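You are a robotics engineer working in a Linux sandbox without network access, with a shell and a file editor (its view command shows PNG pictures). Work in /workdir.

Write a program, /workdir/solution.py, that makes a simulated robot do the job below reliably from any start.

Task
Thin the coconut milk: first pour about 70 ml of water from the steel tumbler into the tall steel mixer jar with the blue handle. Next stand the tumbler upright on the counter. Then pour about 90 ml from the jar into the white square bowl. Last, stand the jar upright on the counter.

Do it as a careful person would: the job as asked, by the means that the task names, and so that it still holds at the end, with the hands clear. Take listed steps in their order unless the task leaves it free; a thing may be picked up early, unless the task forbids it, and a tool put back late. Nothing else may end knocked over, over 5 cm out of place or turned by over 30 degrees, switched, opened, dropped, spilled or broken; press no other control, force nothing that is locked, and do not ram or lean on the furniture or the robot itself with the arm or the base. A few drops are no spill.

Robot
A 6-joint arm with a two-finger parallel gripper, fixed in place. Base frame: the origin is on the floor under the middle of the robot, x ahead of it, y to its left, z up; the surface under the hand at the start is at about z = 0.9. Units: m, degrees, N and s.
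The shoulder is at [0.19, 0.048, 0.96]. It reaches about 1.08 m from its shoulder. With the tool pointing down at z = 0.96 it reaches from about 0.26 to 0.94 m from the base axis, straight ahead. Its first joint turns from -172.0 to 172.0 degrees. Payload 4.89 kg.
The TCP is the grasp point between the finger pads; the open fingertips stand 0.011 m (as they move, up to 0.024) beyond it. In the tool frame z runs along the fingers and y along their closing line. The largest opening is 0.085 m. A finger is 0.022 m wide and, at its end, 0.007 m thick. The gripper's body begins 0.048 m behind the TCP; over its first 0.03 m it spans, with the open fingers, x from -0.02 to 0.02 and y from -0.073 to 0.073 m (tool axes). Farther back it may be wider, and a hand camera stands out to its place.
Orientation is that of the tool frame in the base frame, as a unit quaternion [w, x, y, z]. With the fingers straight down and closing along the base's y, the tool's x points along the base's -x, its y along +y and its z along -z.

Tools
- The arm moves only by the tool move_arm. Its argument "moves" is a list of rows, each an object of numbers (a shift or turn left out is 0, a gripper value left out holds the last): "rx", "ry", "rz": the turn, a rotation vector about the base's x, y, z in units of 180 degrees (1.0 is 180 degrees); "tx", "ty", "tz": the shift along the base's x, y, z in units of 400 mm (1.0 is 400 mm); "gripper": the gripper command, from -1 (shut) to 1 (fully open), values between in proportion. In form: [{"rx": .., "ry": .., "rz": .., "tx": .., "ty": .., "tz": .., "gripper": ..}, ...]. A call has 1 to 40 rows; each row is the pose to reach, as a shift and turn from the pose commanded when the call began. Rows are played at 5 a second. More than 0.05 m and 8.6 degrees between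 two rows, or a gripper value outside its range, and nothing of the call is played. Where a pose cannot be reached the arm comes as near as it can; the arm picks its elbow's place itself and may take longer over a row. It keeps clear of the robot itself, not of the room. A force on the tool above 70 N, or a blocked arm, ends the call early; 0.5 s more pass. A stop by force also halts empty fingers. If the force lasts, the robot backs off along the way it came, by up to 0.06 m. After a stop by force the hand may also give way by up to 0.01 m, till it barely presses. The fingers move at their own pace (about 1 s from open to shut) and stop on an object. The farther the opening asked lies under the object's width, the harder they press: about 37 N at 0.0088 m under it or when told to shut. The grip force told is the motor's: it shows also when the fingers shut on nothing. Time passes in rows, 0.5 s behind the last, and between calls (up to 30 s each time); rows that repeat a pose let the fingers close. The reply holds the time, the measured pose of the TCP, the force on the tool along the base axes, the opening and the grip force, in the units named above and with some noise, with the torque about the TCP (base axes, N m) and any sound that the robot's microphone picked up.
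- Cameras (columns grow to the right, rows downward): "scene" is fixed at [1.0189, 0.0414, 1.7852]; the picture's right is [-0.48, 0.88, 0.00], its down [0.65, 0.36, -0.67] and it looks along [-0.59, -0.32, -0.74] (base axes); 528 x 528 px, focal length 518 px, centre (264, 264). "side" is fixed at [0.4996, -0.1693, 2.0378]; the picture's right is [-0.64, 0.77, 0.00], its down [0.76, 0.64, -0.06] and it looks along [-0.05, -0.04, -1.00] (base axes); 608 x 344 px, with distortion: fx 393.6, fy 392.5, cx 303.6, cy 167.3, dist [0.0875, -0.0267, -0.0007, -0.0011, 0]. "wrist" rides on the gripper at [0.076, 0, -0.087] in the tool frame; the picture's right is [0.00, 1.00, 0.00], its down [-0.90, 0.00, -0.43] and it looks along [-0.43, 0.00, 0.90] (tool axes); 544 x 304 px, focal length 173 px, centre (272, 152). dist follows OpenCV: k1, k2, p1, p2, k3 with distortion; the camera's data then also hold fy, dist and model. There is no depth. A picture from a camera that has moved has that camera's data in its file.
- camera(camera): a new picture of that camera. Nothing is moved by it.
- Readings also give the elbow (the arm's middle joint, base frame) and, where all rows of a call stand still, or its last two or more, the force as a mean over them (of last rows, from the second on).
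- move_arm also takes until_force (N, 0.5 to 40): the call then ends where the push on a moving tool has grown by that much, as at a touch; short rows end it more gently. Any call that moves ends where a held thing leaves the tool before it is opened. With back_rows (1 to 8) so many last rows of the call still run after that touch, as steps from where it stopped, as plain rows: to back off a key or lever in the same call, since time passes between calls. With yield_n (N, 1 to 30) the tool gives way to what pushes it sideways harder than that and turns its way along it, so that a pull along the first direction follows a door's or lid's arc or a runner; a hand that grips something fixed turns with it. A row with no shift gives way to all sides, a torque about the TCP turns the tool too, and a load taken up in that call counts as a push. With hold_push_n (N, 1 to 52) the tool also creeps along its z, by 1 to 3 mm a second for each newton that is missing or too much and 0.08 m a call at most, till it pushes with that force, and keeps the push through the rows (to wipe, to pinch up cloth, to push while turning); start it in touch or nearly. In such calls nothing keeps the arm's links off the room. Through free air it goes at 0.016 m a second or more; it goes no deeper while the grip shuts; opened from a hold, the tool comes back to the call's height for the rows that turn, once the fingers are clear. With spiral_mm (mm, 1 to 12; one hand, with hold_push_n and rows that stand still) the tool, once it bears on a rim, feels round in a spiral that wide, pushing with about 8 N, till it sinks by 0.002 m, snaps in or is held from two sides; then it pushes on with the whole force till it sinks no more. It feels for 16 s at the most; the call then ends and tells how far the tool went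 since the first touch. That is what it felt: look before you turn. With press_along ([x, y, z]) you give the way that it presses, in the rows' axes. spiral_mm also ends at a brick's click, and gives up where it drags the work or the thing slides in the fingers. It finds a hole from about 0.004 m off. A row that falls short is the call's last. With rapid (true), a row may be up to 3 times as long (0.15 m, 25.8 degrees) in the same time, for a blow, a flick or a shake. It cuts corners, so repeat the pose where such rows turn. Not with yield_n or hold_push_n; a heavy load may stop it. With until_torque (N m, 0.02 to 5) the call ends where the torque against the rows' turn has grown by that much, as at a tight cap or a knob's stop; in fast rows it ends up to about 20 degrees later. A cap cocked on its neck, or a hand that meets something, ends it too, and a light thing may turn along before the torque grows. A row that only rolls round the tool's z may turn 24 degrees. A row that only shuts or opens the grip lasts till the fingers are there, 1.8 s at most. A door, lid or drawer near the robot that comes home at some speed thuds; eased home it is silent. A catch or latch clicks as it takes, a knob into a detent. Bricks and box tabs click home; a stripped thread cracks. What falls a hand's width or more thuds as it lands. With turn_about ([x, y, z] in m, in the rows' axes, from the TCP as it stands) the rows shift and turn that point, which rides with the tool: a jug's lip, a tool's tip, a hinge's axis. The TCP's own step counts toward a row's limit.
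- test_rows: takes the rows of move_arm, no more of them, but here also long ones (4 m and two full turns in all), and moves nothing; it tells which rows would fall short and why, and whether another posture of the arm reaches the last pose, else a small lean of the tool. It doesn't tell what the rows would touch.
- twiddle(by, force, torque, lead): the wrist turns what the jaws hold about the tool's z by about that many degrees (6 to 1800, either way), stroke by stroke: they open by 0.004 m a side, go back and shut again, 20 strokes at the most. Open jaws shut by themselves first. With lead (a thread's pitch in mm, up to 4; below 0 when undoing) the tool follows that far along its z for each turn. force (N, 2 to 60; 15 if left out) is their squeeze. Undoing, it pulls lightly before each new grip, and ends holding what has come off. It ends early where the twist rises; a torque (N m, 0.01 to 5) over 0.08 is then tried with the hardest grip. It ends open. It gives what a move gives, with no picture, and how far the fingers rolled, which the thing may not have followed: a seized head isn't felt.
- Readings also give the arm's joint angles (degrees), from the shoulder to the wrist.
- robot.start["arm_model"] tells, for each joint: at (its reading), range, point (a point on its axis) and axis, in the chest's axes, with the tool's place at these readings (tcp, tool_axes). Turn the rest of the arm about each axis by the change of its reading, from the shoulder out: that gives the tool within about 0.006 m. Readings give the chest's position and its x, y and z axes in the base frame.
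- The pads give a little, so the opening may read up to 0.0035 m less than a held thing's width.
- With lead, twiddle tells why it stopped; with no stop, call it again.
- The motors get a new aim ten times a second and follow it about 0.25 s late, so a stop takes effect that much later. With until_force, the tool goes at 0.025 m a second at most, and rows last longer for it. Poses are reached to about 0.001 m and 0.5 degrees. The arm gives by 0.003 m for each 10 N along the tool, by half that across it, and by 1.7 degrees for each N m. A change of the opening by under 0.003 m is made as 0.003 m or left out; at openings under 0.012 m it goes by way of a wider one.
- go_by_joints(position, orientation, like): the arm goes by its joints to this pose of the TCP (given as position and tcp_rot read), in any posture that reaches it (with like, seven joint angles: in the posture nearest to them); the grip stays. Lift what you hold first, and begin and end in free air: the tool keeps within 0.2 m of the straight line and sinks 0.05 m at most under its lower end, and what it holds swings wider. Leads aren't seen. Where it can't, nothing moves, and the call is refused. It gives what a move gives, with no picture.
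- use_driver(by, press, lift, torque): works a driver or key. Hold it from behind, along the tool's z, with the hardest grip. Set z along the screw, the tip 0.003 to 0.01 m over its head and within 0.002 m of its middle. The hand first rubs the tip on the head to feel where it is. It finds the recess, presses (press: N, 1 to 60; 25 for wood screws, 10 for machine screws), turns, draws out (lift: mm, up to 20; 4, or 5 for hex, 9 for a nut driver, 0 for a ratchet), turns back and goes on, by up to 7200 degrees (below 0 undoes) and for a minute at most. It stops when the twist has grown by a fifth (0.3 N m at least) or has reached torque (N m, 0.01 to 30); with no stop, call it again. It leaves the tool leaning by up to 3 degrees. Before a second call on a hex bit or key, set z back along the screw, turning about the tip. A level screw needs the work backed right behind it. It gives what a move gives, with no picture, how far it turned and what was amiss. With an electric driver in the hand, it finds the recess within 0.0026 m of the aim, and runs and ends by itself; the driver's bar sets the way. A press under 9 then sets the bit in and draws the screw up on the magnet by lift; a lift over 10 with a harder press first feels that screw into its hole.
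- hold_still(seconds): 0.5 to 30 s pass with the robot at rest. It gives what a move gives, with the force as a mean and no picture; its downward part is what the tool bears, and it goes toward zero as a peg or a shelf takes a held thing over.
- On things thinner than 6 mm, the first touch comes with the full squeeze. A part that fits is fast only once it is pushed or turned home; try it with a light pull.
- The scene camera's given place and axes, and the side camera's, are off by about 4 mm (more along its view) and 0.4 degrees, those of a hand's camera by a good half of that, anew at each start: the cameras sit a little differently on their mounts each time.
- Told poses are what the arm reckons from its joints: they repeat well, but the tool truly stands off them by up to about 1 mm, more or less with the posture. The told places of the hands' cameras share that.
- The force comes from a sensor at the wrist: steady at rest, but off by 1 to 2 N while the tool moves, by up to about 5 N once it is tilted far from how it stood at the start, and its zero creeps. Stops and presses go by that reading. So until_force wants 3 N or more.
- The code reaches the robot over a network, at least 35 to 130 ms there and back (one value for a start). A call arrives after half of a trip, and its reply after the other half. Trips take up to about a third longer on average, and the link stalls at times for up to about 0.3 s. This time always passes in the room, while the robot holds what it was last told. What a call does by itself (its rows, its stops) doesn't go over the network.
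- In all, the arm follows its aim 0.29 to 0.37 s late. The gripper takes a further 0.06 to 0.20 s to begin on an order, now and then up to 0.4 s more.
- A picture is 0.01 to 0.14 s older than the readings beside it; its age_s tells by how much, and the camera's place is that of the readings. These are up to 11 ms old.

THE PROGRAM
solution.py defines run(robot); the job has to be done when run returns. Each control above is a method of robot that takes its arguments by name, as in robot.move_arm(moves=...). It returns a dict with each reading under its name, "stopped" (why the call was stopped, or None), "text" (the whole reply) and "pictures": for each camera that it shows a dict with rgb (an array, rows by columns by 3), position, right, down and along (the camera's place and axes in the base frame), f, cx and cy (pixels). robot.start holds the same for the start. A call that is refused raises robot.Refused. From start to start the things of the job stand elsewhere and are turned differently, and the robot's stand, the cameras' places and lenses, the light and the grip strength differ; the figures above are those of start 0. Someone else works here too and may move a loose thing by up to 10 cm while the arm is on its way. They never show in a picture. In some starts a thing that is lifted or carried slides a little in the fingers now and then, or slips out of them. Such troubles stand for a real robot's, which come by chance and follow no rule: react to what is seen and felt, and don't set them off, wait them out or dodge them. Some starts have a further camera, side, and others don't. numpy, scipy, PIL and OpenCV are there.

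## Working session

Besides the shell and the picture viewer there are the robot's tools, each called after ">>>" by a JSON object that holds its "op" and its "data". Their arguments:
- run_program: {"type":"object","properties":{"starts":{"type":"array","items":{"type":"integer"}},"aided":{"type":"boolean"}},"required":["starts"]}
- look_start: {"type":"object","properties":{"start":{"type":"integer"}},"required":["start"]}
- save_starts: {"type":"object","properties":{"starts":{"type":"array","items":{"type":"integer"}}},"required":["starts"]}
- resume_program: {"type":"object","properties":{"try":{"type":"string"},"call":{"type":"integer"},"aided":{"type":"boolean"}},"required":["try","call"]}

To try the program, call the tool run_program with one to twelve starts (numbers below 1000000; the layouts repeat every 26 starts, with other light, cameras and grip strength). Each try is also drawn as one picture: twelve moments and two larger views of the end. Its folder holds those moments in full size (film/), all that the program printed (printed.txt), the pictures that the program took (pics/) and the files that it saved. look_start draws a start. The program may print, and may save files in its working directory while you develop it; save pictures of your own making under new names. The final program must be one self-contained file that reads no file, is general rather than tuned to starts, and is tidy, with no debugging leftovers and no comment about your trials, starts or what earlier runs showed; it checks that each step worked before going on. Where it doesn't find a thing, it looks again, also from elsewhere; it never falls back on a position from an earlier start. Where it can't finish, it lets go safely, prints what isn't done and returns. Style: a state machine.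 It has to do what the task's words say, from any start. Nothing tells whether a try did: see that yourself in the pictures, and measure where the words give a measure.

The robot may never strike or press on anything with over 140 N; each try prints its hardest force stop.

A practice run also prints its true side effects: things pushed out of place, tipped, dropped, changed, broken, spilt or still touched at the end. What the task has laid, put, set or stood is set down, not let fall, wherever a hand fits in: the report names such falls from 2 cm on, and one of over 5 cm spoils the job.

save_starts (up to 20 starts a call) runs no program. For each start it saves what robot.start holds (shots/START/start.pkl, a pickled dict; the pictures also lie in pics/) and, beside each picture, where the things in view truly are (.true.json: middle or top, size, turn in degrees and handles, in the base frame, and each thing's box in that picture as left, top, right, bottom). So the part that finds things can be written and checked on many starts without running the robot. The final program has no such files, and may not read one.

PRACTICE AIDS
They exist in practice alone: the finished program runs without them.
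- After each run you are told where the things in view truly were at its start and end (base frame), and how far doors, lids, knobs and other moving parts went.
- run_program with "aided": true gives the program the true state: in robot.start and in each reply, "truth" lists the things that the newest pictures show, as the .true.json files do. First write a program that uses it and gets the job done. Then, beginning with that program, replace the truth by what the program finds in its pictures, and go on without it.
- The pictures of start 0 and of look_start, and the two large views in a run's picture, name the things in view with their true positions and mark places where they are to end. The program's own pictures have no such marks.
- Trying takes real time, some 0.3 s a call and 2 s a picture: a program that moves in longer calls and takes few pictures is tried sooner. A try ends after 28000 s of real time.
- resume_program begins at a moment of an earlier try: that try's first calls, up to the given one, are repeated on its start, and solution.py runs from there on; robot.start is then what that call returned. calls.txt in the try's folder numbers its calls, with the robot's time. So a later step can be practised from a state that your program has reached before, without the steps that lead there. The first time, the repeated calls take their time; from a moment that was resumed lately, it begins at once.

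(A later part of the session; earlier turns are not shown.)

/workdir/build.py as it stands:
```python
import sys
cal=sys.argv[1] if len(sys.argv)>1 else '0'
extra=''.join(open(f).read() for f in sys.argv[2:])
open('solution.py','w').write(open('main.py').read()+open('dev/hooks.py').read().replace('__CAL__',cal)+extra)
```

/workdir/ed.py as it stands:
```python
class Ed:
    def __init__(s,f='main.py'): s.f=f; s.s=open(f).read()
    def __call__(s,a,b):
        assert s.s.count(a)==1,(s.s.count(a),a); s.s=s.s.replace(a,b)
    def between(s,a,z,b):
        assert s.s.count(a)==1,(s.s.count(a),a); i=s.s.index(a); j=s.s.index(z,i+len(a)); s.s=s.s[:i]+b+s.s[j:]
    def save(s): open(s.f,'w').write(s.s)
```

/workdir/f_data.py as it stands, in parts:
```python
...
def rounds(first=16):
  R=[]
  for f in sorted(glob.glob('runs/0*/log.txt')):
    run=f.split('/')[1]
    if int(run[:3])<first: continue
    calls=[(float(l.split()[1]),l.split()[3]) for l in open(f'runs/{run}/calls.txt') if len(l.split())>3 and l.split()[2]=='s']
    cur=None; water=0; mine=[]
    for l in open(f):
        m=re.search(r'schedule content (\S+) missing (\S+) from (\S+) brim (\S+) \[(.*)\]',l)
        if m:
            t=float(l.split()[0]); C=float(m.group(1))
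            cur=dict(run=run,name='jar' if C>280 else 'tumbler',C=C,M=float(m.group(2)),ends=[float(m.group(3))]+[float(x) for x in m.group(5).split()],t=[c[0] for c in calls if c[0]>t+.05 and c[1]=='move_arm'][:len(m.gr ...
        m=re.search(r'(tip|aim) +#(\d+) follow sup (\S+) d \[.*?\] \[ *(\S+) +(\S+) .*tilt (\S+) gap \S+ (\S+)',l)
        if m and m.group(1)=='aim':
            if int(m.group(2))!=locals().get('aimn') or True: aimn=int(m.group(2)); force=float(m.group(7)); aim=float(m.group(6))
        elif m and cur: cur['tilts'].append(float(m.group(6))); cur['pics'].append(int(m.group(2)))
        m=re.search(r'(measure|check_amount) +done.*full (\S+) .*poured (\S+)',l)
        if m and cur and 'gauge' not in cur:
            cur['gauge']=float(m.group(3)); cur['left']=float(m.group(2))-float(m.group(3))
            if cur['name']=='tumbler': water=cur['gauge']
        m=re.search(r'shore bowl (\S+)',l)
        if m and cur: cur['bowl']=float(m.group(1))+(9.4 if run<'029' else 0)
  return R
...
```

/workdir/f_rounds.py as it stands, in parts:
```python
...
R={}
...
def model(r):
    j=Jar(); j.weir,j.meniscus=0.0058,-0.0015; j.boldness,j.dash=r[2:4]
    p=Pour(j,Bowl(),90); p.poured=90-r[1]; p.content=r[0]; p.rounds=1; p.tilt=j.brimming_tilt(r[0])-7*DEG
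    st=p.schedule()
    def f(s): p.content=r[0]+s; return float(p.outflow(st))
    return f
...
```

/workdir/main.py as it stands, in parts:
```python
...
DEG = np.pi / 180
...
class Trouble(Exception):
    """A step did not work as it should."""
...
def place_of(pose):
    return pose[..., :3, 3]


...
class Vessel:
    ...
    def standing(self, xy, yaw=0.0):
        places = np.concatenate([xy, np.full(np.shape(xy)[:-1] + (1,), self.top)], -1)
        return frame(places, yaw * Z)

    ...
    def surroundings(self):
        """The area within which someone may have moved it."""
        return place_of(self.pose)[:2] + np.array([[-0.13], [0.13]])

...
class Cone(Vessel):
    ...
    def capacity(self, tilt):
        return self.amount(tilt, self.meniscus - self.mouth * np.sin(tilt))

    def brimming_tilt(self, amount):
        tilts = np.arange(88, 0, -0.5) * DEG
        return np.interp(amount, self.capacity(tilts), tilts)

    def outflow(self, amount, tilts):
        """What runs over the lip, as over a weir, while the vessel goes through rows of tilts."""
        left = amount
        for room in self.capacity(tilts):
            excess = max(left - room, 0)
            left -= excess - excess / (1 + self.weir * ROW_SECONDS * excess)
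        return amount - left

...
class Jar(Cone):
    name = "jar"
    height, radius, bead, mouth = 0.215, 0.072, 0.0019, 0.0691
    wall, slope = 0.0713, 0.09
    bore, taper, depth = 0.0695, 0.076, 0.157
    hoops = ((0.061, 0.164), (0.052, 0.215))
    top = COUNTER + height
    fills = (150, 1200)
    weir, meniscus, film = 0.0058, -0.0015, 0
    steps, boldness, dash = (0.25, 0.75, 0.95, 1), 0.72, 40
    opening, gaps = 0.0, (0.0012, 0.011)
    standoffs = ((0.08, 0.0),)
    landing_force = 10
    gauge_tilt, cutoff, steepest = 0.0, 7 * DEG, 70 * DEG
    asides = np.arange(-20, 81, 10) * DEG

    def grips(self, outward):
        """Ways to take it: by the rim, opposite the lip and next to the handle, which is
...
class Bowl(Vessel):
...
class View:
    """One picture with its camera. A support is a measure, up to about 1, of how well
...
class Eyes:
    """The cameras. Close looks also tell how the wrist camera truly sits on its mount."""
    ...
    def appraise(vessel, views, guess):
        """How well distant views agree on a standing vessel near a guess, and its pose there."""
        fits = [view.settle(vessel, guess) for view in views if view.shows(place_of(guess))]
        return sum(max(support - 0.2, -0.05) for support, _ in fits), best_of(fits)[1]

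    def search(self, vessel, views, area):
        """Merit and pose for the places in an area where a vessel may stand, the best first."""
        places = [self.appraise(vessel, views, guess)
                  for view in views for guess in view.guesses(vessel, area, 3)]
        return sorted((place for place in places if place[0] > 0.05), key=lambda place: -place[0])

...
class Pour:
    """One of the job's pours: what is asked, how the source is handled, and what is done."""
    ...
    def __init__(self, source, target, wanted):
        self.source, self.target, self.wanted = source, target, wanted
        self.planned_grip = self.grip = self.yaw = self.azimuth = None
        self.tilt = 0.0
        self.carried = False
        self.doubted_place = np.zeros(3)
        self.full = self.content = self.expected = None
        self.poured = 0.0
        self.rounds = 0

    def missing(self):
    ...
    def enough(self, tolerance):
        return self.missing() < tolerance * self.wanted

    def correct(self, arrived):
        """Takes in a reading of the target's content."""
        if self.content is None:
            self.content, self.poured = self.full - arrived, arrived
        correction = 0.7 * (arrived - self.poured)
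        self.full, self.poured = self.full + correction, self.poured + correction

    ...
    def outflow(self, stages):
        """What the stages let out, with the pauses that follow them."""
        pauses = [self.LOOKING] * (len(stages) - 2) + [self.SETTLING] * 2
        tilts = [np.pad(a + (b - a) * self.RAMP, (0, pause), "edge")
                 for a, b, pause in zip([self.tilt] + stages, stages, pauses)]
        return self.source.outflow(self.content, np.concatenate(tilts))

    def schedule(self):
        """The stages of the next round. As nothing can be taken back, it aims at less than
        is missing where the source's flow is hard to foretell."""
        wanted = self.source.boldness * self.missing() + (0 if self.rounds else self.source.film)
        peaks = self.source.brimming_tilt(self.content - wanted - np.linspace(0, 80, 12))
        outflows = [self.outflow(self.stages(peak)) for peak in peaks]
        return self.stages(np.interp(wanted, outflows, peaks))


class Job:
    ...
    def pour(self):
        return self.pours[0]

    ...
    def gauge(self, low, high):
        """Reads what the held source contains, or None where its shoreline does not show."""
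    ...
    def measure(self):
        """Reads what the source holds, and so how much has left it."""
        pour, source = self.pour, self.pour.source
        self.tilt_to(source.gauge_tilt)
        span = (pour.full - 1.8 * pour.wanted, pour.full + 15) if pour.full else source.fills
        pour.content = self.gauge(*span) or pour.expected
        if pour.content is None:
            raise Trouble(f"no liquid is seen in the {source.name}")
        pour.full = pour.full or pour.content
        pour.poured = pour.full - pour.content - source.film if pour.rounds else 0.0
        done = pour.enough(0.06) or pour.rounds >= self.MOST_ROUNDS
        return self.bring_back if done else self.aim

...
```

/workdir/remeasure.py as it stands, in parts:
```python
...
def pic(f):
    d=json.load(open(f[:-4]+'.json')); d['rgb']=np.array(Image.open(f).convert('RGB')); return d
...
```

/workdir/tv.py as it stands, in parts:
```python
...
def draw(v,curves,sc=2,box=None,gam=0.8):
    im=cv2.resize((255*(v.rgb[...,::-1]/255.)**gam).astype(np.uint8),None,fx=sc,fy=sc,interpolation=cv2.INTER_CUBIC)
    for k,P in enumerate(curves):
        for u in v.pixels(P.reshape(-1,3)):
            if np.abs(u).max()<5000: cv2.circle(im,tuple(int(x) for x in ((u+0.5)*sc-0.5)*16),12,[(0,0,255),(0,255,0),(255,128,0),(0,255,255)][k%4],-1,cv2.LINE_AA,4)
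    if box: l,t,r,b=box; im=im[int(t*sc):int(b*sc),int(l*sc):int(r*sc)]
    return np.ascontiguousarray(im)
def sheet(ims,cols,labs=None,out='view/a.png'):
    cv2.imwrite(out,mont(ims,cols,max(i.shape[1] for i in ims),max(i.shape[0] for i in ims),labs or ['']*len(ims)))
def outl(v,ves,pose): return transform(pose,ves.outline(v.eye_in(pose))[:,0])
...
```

View /workdir/view/a.png

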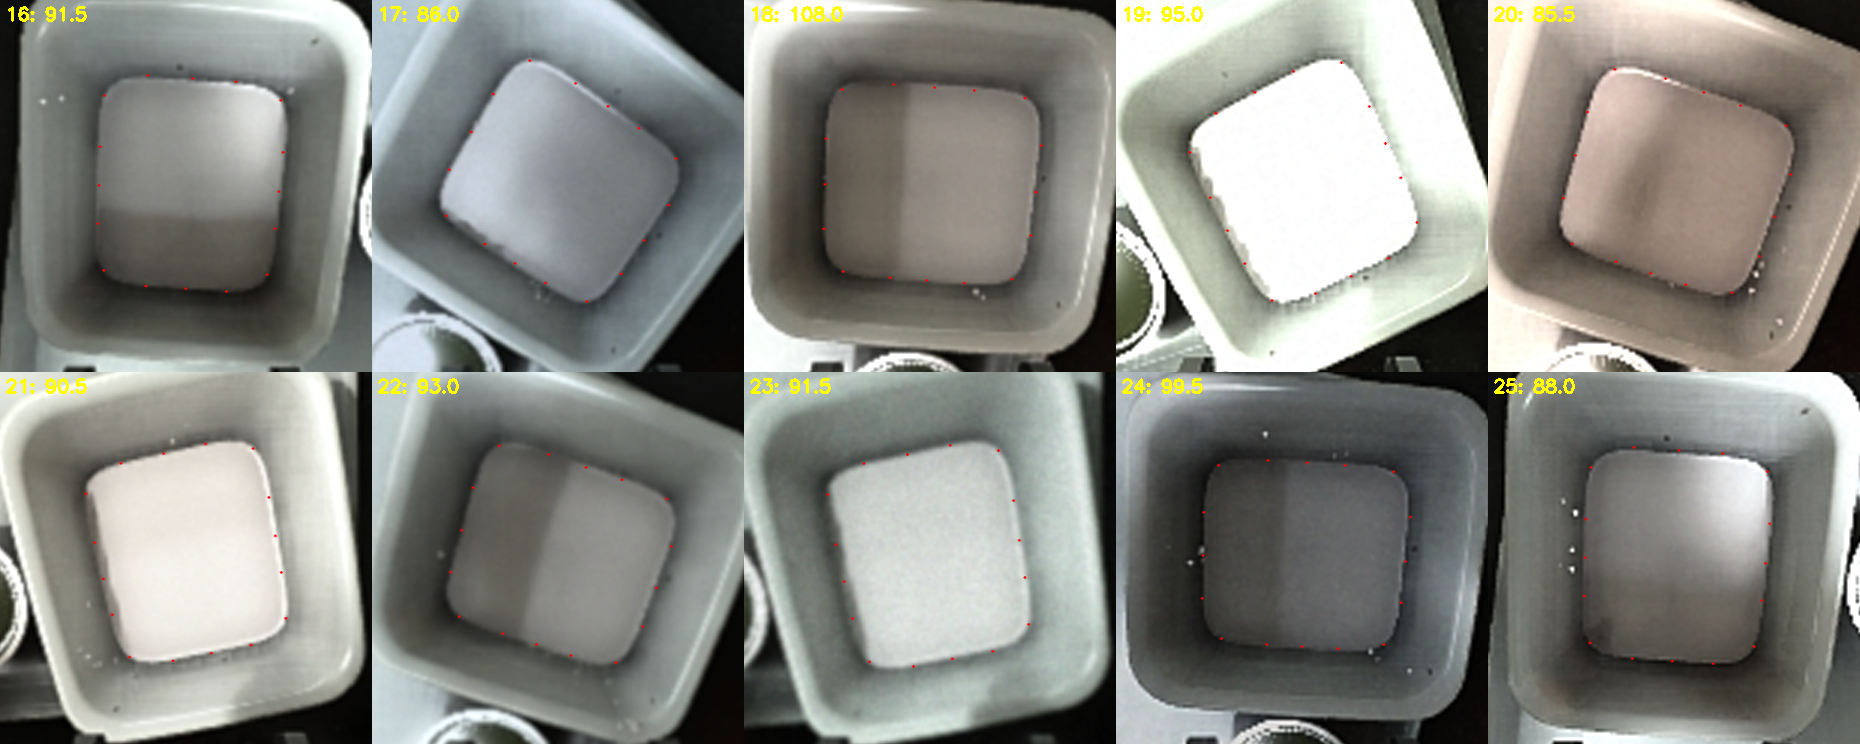

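```bash
cd /workdir && cat > _a.py <<'EOF'
from f_rounds import *
import pickle
for run,rs in R.items():
    d='runs/'+(run if 'start' in run else run.replace('_','_start'))
    C=[(float(l.split()[1]),l.split()[3]) for l in open(d+'/calls.txt') if l[0].isdigit()]
    s=''.join(c[1][0] for c in C)
    idx=[m.start() for m in re.finditer(r'(?=mmcmmmmmh)',s)]
    for r,i in zip(rs[1:],idx[-(len(rs)-1):]):
        f=model(r); T=np.array([c[0] for c in C[i:i+8]])
        print('%-14s'%run,'exp %4.1f got %4.1f s %+3.0f'%(f(0),r[4],brentq(lambda s:f(s)-r[4],-80,80)),np.diff(T).round(1))
EOF
python3 _a.py | sort -k7 -g; for s in 039_start145 038_start136 038_start142 038_start132; do echo $s; grep -E " (aim|tip) +#[0-9]+ follow" runs/$s/log.txt | tail -n +5 | cut -c1-130; done
```

```text
038_start142   exp  8.7 got  3.5 s -16 [3.1 0.  3.6 2.1 2.  3.4 3.9]
039_start116   exp 24.1 got 16.7 s -14 [3.1 0.1 3.6 2.2 2.2 3.3 3.5]
040_21         exp 16.2 got 11.0 s -11 [4.  0.1 3.7 2.2 2.1 3.5 3.3]
038_start136   exp 24.1 got 18.5 s -10 [3.3 0.1 3.9 2.3 2.1 4.4 3.4]
039_start116   exp 14.3 got  9.9 s -10 [3.1 0.1 4.8 2.2 2.1 3.4 3.3]
039_start116   exp  6.2 got  5.0 s  -4 [3.3 0.1 3.5 3.  2.2 4.2 3.4]
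038_start131   exp 17.0 got 16.0 s  -2 [3.2 0.  3.7 2.2 2.3 3.5 3.6]
038_start139   exp 16.6 got 16.5 s  -0 [3.3 0.1 3.5 2.3 2.2 3.4 4.4]
039_start157   exp 17.4 got 17.5 s  +0 [3.2 0.1 4.4 2.2 2.2 3.4 3.4]
040_20         exp 13.3 got 13.5 s  +0 [3.2 0.  3.8 2.2 2.1 3.2 3.3]
040_25         exp 12.6 got 13.0 s  +1 [3.7 0.1 3.6 2.3 2.2 3.5 3.4]
038_start143   exp 25.9 got 27.3 s  +2 [3.6 0.1 3.1 2.3 3.  3.7 3.5]
039_start133   exp 14.9 got 16.0 s  +2 [3.2 0.1 4.  2.2 2.2 3.5 3.6]
040_22         exp 14.0 got 15.0 s  +2 [3.1 0.1 3.6 2.2 2.1 3.3 3.3]
040_16         exp 22.7 got 25.0 s  +4 [3.1 0.1 3.5 2.1 2.1 3.3 3.3]
039_start118   exp 24.5 got 27.5 s  +5 [3.2 0.1 4.2 2.4 2.1 3.6 4.3]
039_start162   exp  6.6 got  8.5 s  +5 [3.4 0.1 4.3 2.4 2.1 3.4 4.4]
039_start144   exp 16.0 got 18.8 s  +6 [3.2 0.  3.8 2.3 3.  3.4 4.2]
040_16         exp  4.6 got  7.0 s  +7 [3.1 0.1 3.7 2.3 2.1 3.6 3.3]
040_23         exp 13.7 got 17.0 s  +7 [3.1 0.1 3.5 3.  2.3 3.5 3.5]
038_start144   exp 10.4 got 14.0 s  +8 [4.  0.  3.6 2.2 2.1 3.5 3.8]
038_start135   exp  9.5 got 13.5 s  +9 [3.1 0.  4.3 2.1 2.  3.3 3.2]
038_start141   exp 11.6 got 16.0 s +10 [3.3 0.2 3.7 2.2 2.2 3.7 3.4]
038_start132   exp 12.0 got 17.0 s +11 [3.2 0.1 3.4 2.1 2.2 3.3 3.4]
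039_start169   exp  8.3 got 13.0 s +11 [3.3 0.1 3.9 2.3 2.3 3.4 4.2]
040_21         exp  8.2 got 15.5 s +17 [3.1 0.  3.6 2.1 2.2 3.4 4.2]
038_start136   exp  8.7 got 19.0 s +23 [3.2 0.1 2.7 3.2 2.2 3.7 3.2]
039_start145   exp 17.4 got 31.5 s +25 [3.1 0.1 4.  2.9 2.1 3.3 3.2]
040_19         exp 11.8 got 25.5 s +26 [3.1 0.1 3.4 2.  2.1 3.4 3.3]
040_24         exp 13.3 got 28.5 s +28 [3.2 0.1 3.7 2.1 2.3 3.4 4.2]
040_18         exp  4.3 got 17.5 s +33 [3.1 0.1 3.6 2.2 2.1 3.4 3.6]
039_start145
 166.3 aim            #31 follow sup 0.55 d [-0.3 -0.7  3. ] [ 0.13 -1.47 -0.  ] tilt 51.97 gap 0.005 27.2 F [-1.8, 1.1, -13.5]
 166.3 aim            #31 follow sup 0.55 d [ 0.4 -1.8 -0.5] [ 0.83 -0.17  0.  ] tilt 51.99 gap 0.005 27.2 F [-1.8, 1.1, -13.5]
 172.2 tip            #32 follow sup 0.55 d [ 0.2  0.3 -0.9] [0.24 0.01 0.  ] tilt 61.26 gap 0.005 26.9 F [-1.5, 0.2, -13.7]
 175.9 tip            #33 follow sup 0.53 d [-0.1 -0.2 -0.5] [ 0.   -0.17  0.  ] tilt 62.72 gap 0.005 27.2 F [-2.3, 0.7, -13.8]
 179.7 tip            #34 follow sup 0.54 d [-0.1  0.6 -0.3] [ 0.15 -0.1   0.  ] tilt 63.54 gap 0.005 27.2 F [-1.9, 0.5, -13.4]
 210.3 aim            #38 follow sup 0.56 d [0.7 0.3 1.8] [ 0.23 -1.39 -0.  ] tilt 54.28 gap 0.005 27.1 F [-1.4, 0.4, -13.3]
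 210.3 aim            #38 follow sup 0.55 d [ 0.8 -2.2 -1.5] [ 2.37 -0.29  0.  ] tilt 54.31 gap 0.005 27.1 F [-1.4, 0.4, -13.3]
038_start136
 163.8 aim            #32 follow sup 0.49 d [-0.1 -0.1  3.7] [-2.88 -3.18  0.08] tilt 50.13 gap 0.0045 29.6 F [-1.8, 0.2, -11.4]
 163.8 aim            #32 follow sup 0.48 d [ 0.4  4.  -0.2] [-4.64 -0.55 -0.  ] tilt 50.15 gap 0.0045 29.6 F [-1.8, 0.2, -11.4]
 170.5 tip            #33 follow sup 0.53 d [ 0.1  0.2 -0.2] [ 0.13 -0.21 -0.  ] tilt 60.86 gap 0.0045 30.1 F [-2.2, -0.1, -12.2]
 175.3 tip            #34 follow sup 0.50 d [-0.3  0.3 -0.1] [ 0.12 -0.2  -0.  ] tilt 62.61 gap 0.0045 29.9 F [-2.7, 0.3, -12.0]
 179.2 tip            #35 follow sup 0.50 d [-0.2  0.5 -0.5] [ 0.05 -0.02 -0.  ] tilt 63.48 gap 0.0045 30.0 F [-2.6, -0.2, -11.7]
 208.9 aim            #39 follow sup 0.57 d [-0.1  1.7  0.1] [-0.95 -1.17  0.  ] tilt 54.05 gap 0.0045 29.8 F [-1.7, 0.3, -11.5]
 208.9 aim            #39 follow sup 0.54 d [-0.7  6.9 -2. ] [-6.92 -0.29 -0.  ] tilt 54.05 gap 0.0045 29.8 F [-1.7, 0.3, -11.5]
 239.1 aim            #43 follow sup 0.56 d [1.2 0.6 1.3] [ 0.23 -1.36 -0.  ] tilt 54.46 gap 0.0045 29.5 F [-1.9, 0.2, -11.6]
 239.1 aim            #43 follow sup 0.52 d [ 0.4  6.8 -1.6] [-7.66 -0.75 -0.58] tilt 54.44 gap 0.0045 29.5 F [-1.9, 0.2, -11.6]
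038_start142
 145.7 aim            #31 follow sup 0.52 d [0.8 0.6 1.8] [-1.63 -2.07 -0.  ] tilt 51.02 gap 0.0036 29.5 F [-1.8, -4.2, -12.8]
 145.7 aim            #31 follow sup 0.51 d [ 0.5  5.6 -1.5] [-1.66 -0.71  0.  ] tilt 50.99 gap 0.0036 29.5 F [-1.8, -4.2, -12.8]
 151.3 tip            #32 follow sup 0.52 d [ 0.4 -0.4 -0. ] [-0.29  0.51 -0.  ] tilt 61.39 gap 0.004 29.8 F [-3.0, -3.4, -12.2]
 155.8 tip            #33 follow sup 0.50 d [-1.1 -0.2  0.3] [-0.25  0.14  0.  ] tilt 62.35 gap 0.004 29.8 F [-2.3, -3.8, -12.0]
 159.3 tip            #34 follow sup 0.48 d [-1.  -0.1  0.1] [-0.15  0.22 -0.  ] tilt 63.16 gap 0.004 30.1 F [-2.0, -3.6, -12.0]
 189.7 aim            #38 follow sup 0.57 d [ 0.9 -0.3  0.5] [-0.1  -0.89 -0.  ] tilt 54.73 gap 0.0036 30.0 F [-1.5, -3.0, -11.7]
 189.7 aim            #38 follow sup 0.55 d [-0.5  6.7 -2. ] [-3.57 -0.49 -0.3 ] tilt 54.73 gap 0.0036 30.0 F [-1.5, -3.0, -11.7]
038_start132
 161.4 aim            #31 follow sup 0.52 d [-1.2  0.7  3.4] [ 0.1  -1.82  0.06] tilt 51.53 gap 0.0053 36.6 F [0.5, -2.8, -11.7]
 161.4 aim            #31 follow sup 0.53 d [ 0.9 -1.6  1. ] [ 0.62 -0.64 -0.  ] tilt 51.55 gap 0.0053 36.6 F [0.5, -2.8, -11.7]
 168.2 tip            #32 follow sup 0.50 d [ 0.2  0.  -0.1] [-0.18  0.41 -0.  ] tilt 61.57 gap 0.0053 36.2 F [-0.3, -3.5, -11.2]
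 172.8 tip            #33 follow sup 0.53 d [-0.8  0.2 -0.7] [-0.18  0.38 -0.  ] tilt 62.95 gap 0.0053 36.6 F [0.1, -3.5, -11.2]
 177.4 tip            #34 follow sup 0.49 d [-1.5  0.2 -0.2] [-0.11  0.21  0.  ] tilt 63.34 gap 0.0053 36.1 F [-0.2, -3.9, -11.3]
 207.3 aim            #38 follow sup 0.52 d [-1.3 -0.1  2.6] [-0.05 -2.06 -0.  ] tilt 53.72 gap 0.0053 36.4 F [0.0, -2.9, -10.5]
 207.3 aim            #38 follow sup 0.53 d [-0.5 -2.3  0.1] [ 1.43 -0.64 -0.  ] tilt 53.66 gap 0.0053 36.4 F [0.0, -2.9, -10.5]
```

```bash
cd /workdir && cat > _a.py <<'EOF'
from ed import Ed
rep=Ed('main.py')
rep("weir, meniscus, film = 0.0058, -0.0015, 0","weir, meniscus, film = 0.0058, -0.0019, 0")
rep("(0.25, 0.75, 0.95, 1), 0.72, 40","(0.25, 0.75, 0.95, 1), 0.76, 40")
rep("pour.enough(0.06)","pour.enough(0.07)")
rep("""        self.poured = 0.0
        self.rounds = 0
""","""        self.poured = self.surplus = 0.0
        self.rounds = 0
""")
rep("""    def correct(self, arrived):
""","""    def note(self, content):
        \"\"\"Takes in a reading of the source's content. Where more has left than was foretold,
        the next round reckons as if the source were fuller, and the other way round.\"\"\"
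        if self.expected:
            self.surplus += 0.5 * (self.expected - content)
        self.content, self.full = content, self.full or content
        self.poured = self.full - content - self.source.film if self.rounds else 0.0

    def correct(self, arrived):
""")
rep("return self.source.outflow(self.content, np.concatenate(tilts))","return self.source.outflow(self.content + self.surplus, np.concatenate(tilts))")
rep("self.content - wanted - np.linspace(0, 80, 12))","self.content - wanted - np.linspace(-20, 100, 16))")
rep("""        pour.content = self.gauge(*span) or pour.expected
        if pour.content is None:
            raise Trouble(f"no liquid is seen in the {source.name}")
        pour.full = pour.full or pour.content
        pour.poured = pour.full - pour.content - source.film if pour.rounds else 0.0
""","""        content = self.gauge(*span) or pour.expected
        if content is None:
            raise Trouble(f"no liquid is seen in the {source.name}")
        pour.note(content)
""")
rep.save()
EOF
python3 _a.py; awk 'length>100' main.py; cat > _a.py <<'EOF'
from main import *
j=Jar(); c=j.capacity(np.array(63*DEG)); j.meniscus=-0.0015; print('shift ml',j.capacity(np.array(63*DEG))-c)
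for S,w,full in ((Jar,90,512),(Tumbler,70,150),(Tumbler,70,205)):
  for miss,sur in ((w,0),(35,-8),(20,0),(10,7),(6.5,10),(6.5,-5)):
    p=Pour(S(),Bowl(),w); p.poured=w-miss; p.content=full-p.poured; p.rounds=int(miss<w); p.surplus=sur; p.tilt=p.source.brimming_tilt(p.content)-7*DEG
    s=p.schedule(); print(S.name,miss,sur,round(p.tilt/DEG,1),(np.array(s)/DEG).round(2),round(float(p.outflow(s)),1))
EOF
python3 _a.py; python3 mock.py 0 7
cat > _a.py <<'EOF'
from tv import *
from remeasure import pic
fs=sorted(f for f in glob.glob('runs/040_start16/pics/*.png') if 'wrist' not in f); print(fs)
class R: start={'pictures':{f[-9:-4].strip('_'):pic(f) for f in fs if '/000_' in f}}
e=Eyes(R); n=len(e.fixed); views=[View(pic(f)) for f in fs[2*n:3*n]]
b=Bowl(); b.pose=b.standing(np.array([.791,-.133]),-79*DEG)
res=e.search(b,views,b.surroundings())
for m,p in res: print(round(m,2),place_of(p),e.appraise(b,list(e.first.values()),p)[0])
sheet([draw(v,[outl(v,b,res[0][1]),outl(v,b,b.pose)]) for v in views],n)
EOF
python3 _a.py
```

```text
shift ml 6.82620541609424
jar 90 0 53.1 [60.89 62.4  63.01 63.16 56.06] 68.4
jar 35 -8 54.9 [64.91 56.06] 26.6
jar 20 0 55.4 [64.4  56.06] 15.2
jar 10 7 55.7 [63.86 56.06] 7.6
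jar 6.5 10 55.8 [63.6  56.06] 4.9
jar 6.5 -5 55.8 [64.12 56.06] 4.9
tumbler 70 0 50.2 [58.65 66.03 71.94 55.89] 73.0
tumbler 35 -8 55.4 [63.42 68.34 72.27 55.89] 35.0
tumbler 20 0 57.7 [65.27 68.01 70.2  55.89] 20.0
tumbler 10 7 59.3 [66.47 67.4  68.15 55.89] 9.9
tumbler 6.5 10 59.8 [66.86 66.95 67.03 55.89] 6.4
tumbler 6.5 -5 59.8 [67.2  68.99 70.42 55.89] 6.4
tumbler 70 0 39.4 [48.04 56.49 63.25 47.45] 73.0
tumbler 35 -8 46.8 [54.75 59.53 63.36 47.45] 35.0
tumbler 20 0 49.4 [56.9  59.47 61.54 47.45] 20.0
tumbler 10 7 50.9 [58.12 58.99 59.69 47.45] 9.9
tumbler 6.5 10 51.5 [58.49 58.58 58.65 47.45] 6.4
tumbler 6.5 -5 51.5 [58.8  60.41 61.7  47.45] 6.4
0 t 164 calls 56 pics 44 cpu 1.7 ['tumbler az  -10 turn   22 strain 1.93', 'jar az   49 turn   89 strain 0.41'] []
7 t 167 calls 56 pics 44 cpu 1.4 ['tumbler az   17 turn   -9 strain 0.91', 'jar az   49 turn  -86 strain 0.41'] []
['runs/040_start16/pics/000_scene.png', 'runs/040_start16/pics/000_side.png', 'runs/040_start16/pics/028_scene.png', 'runs/040_start16/pics/029_side.png', 'runs/040_start16/pics/088_scene.png', 'runs/040_start16/pics/089_side.png', 'runs/040_start16/pics/118_scene.png', 'runs/040_start16/pics/119_side.png']
0.47 [ 0.65 -0.09  0.96] 0.32515638172626493
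0.32 [ 0.79 -0.13  0.96] 1.071509099006653
0.16 [ 0.65 -0.18  0.96] 0.27439611256122587
0.15 [ 0.69 -0.07  0.96] 0.1736081302165985
```

View /workdir/view/a.png

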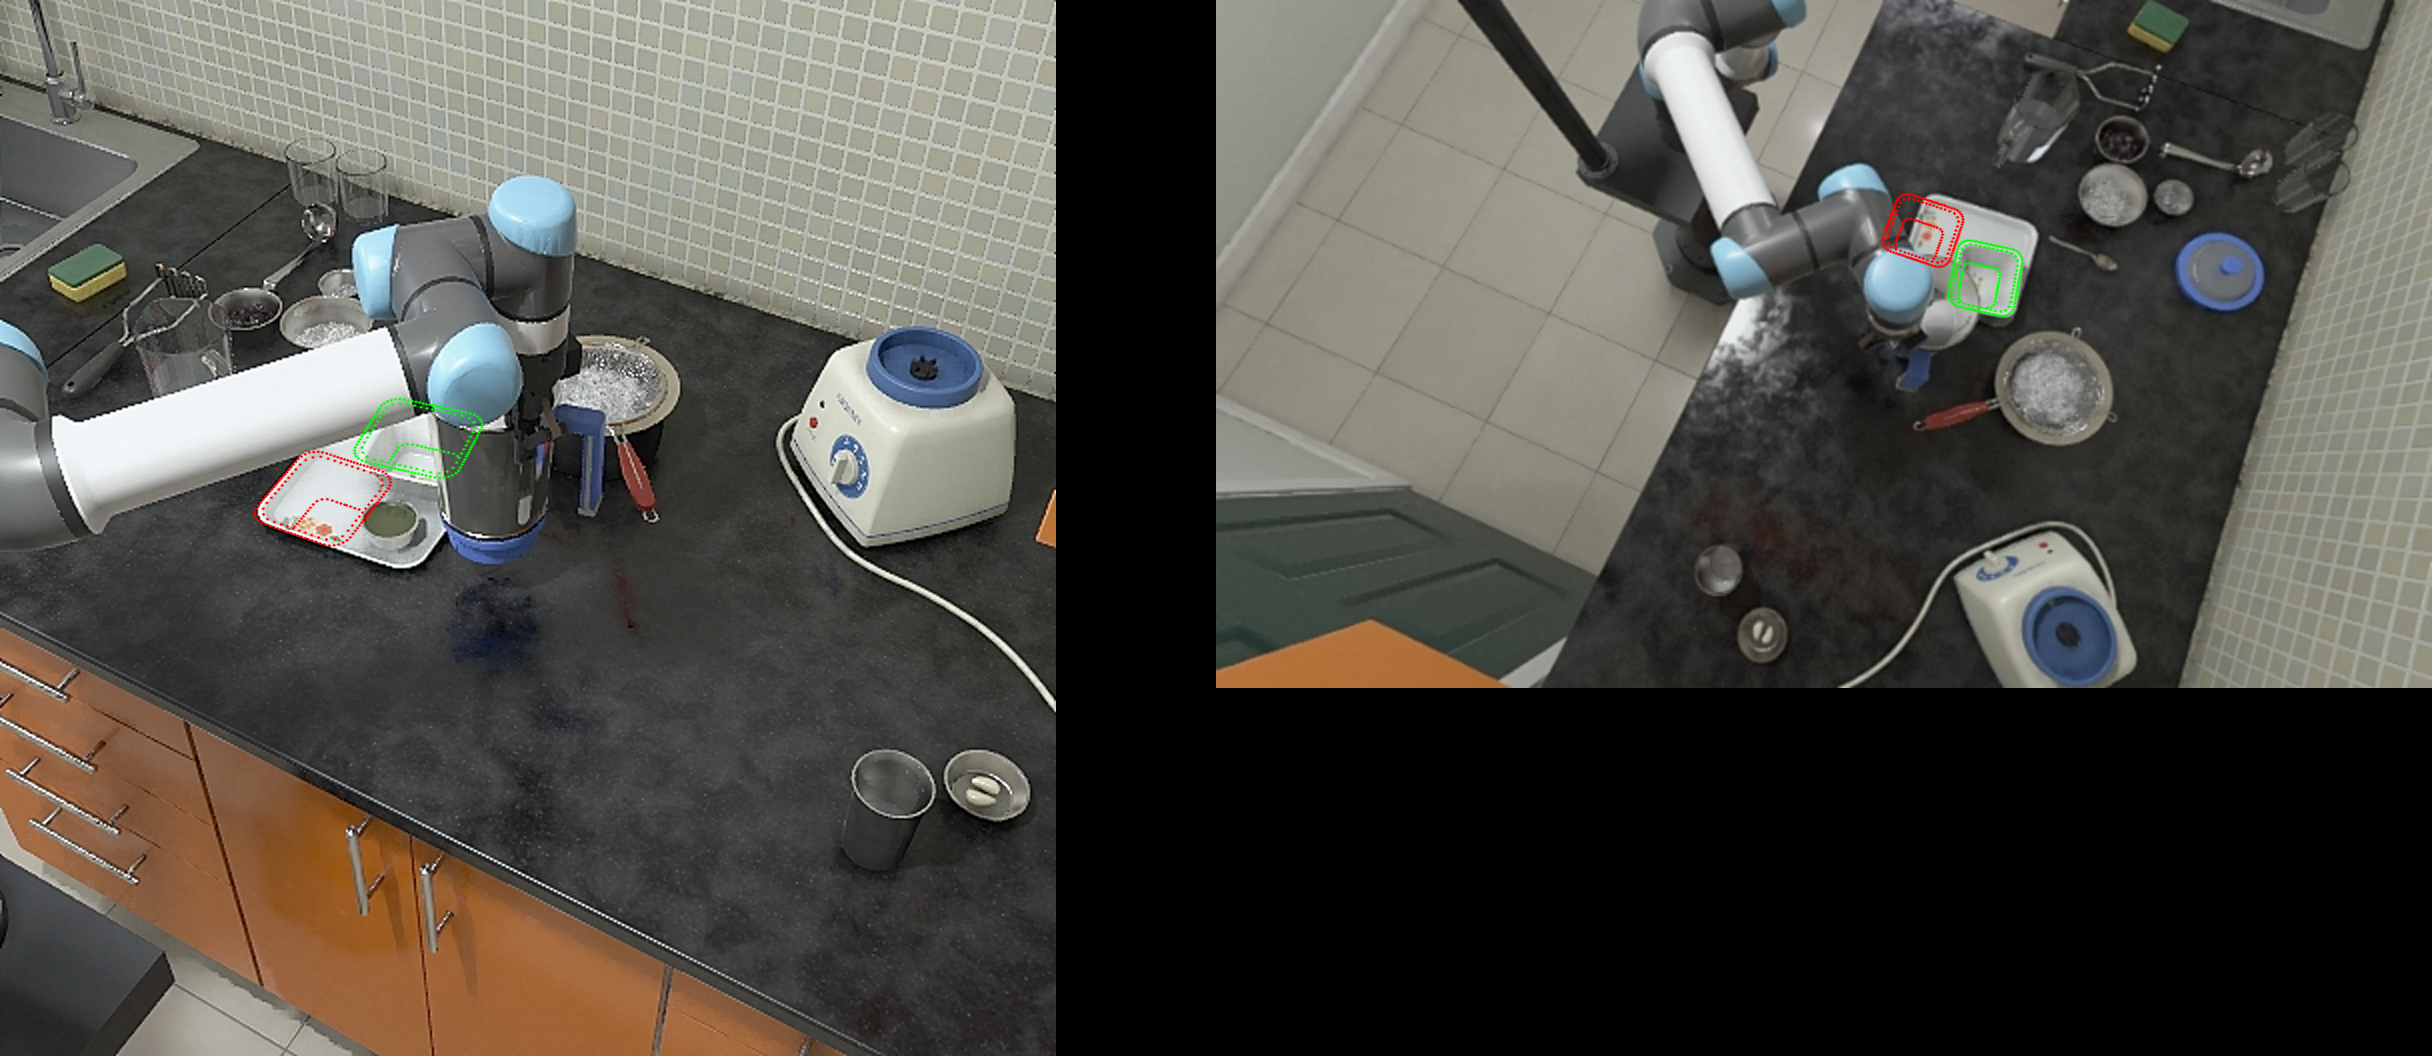

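```bash
cd /workdir && cp main.py main_v41.py && python3 build.py 0
```

```text
(no output)
```

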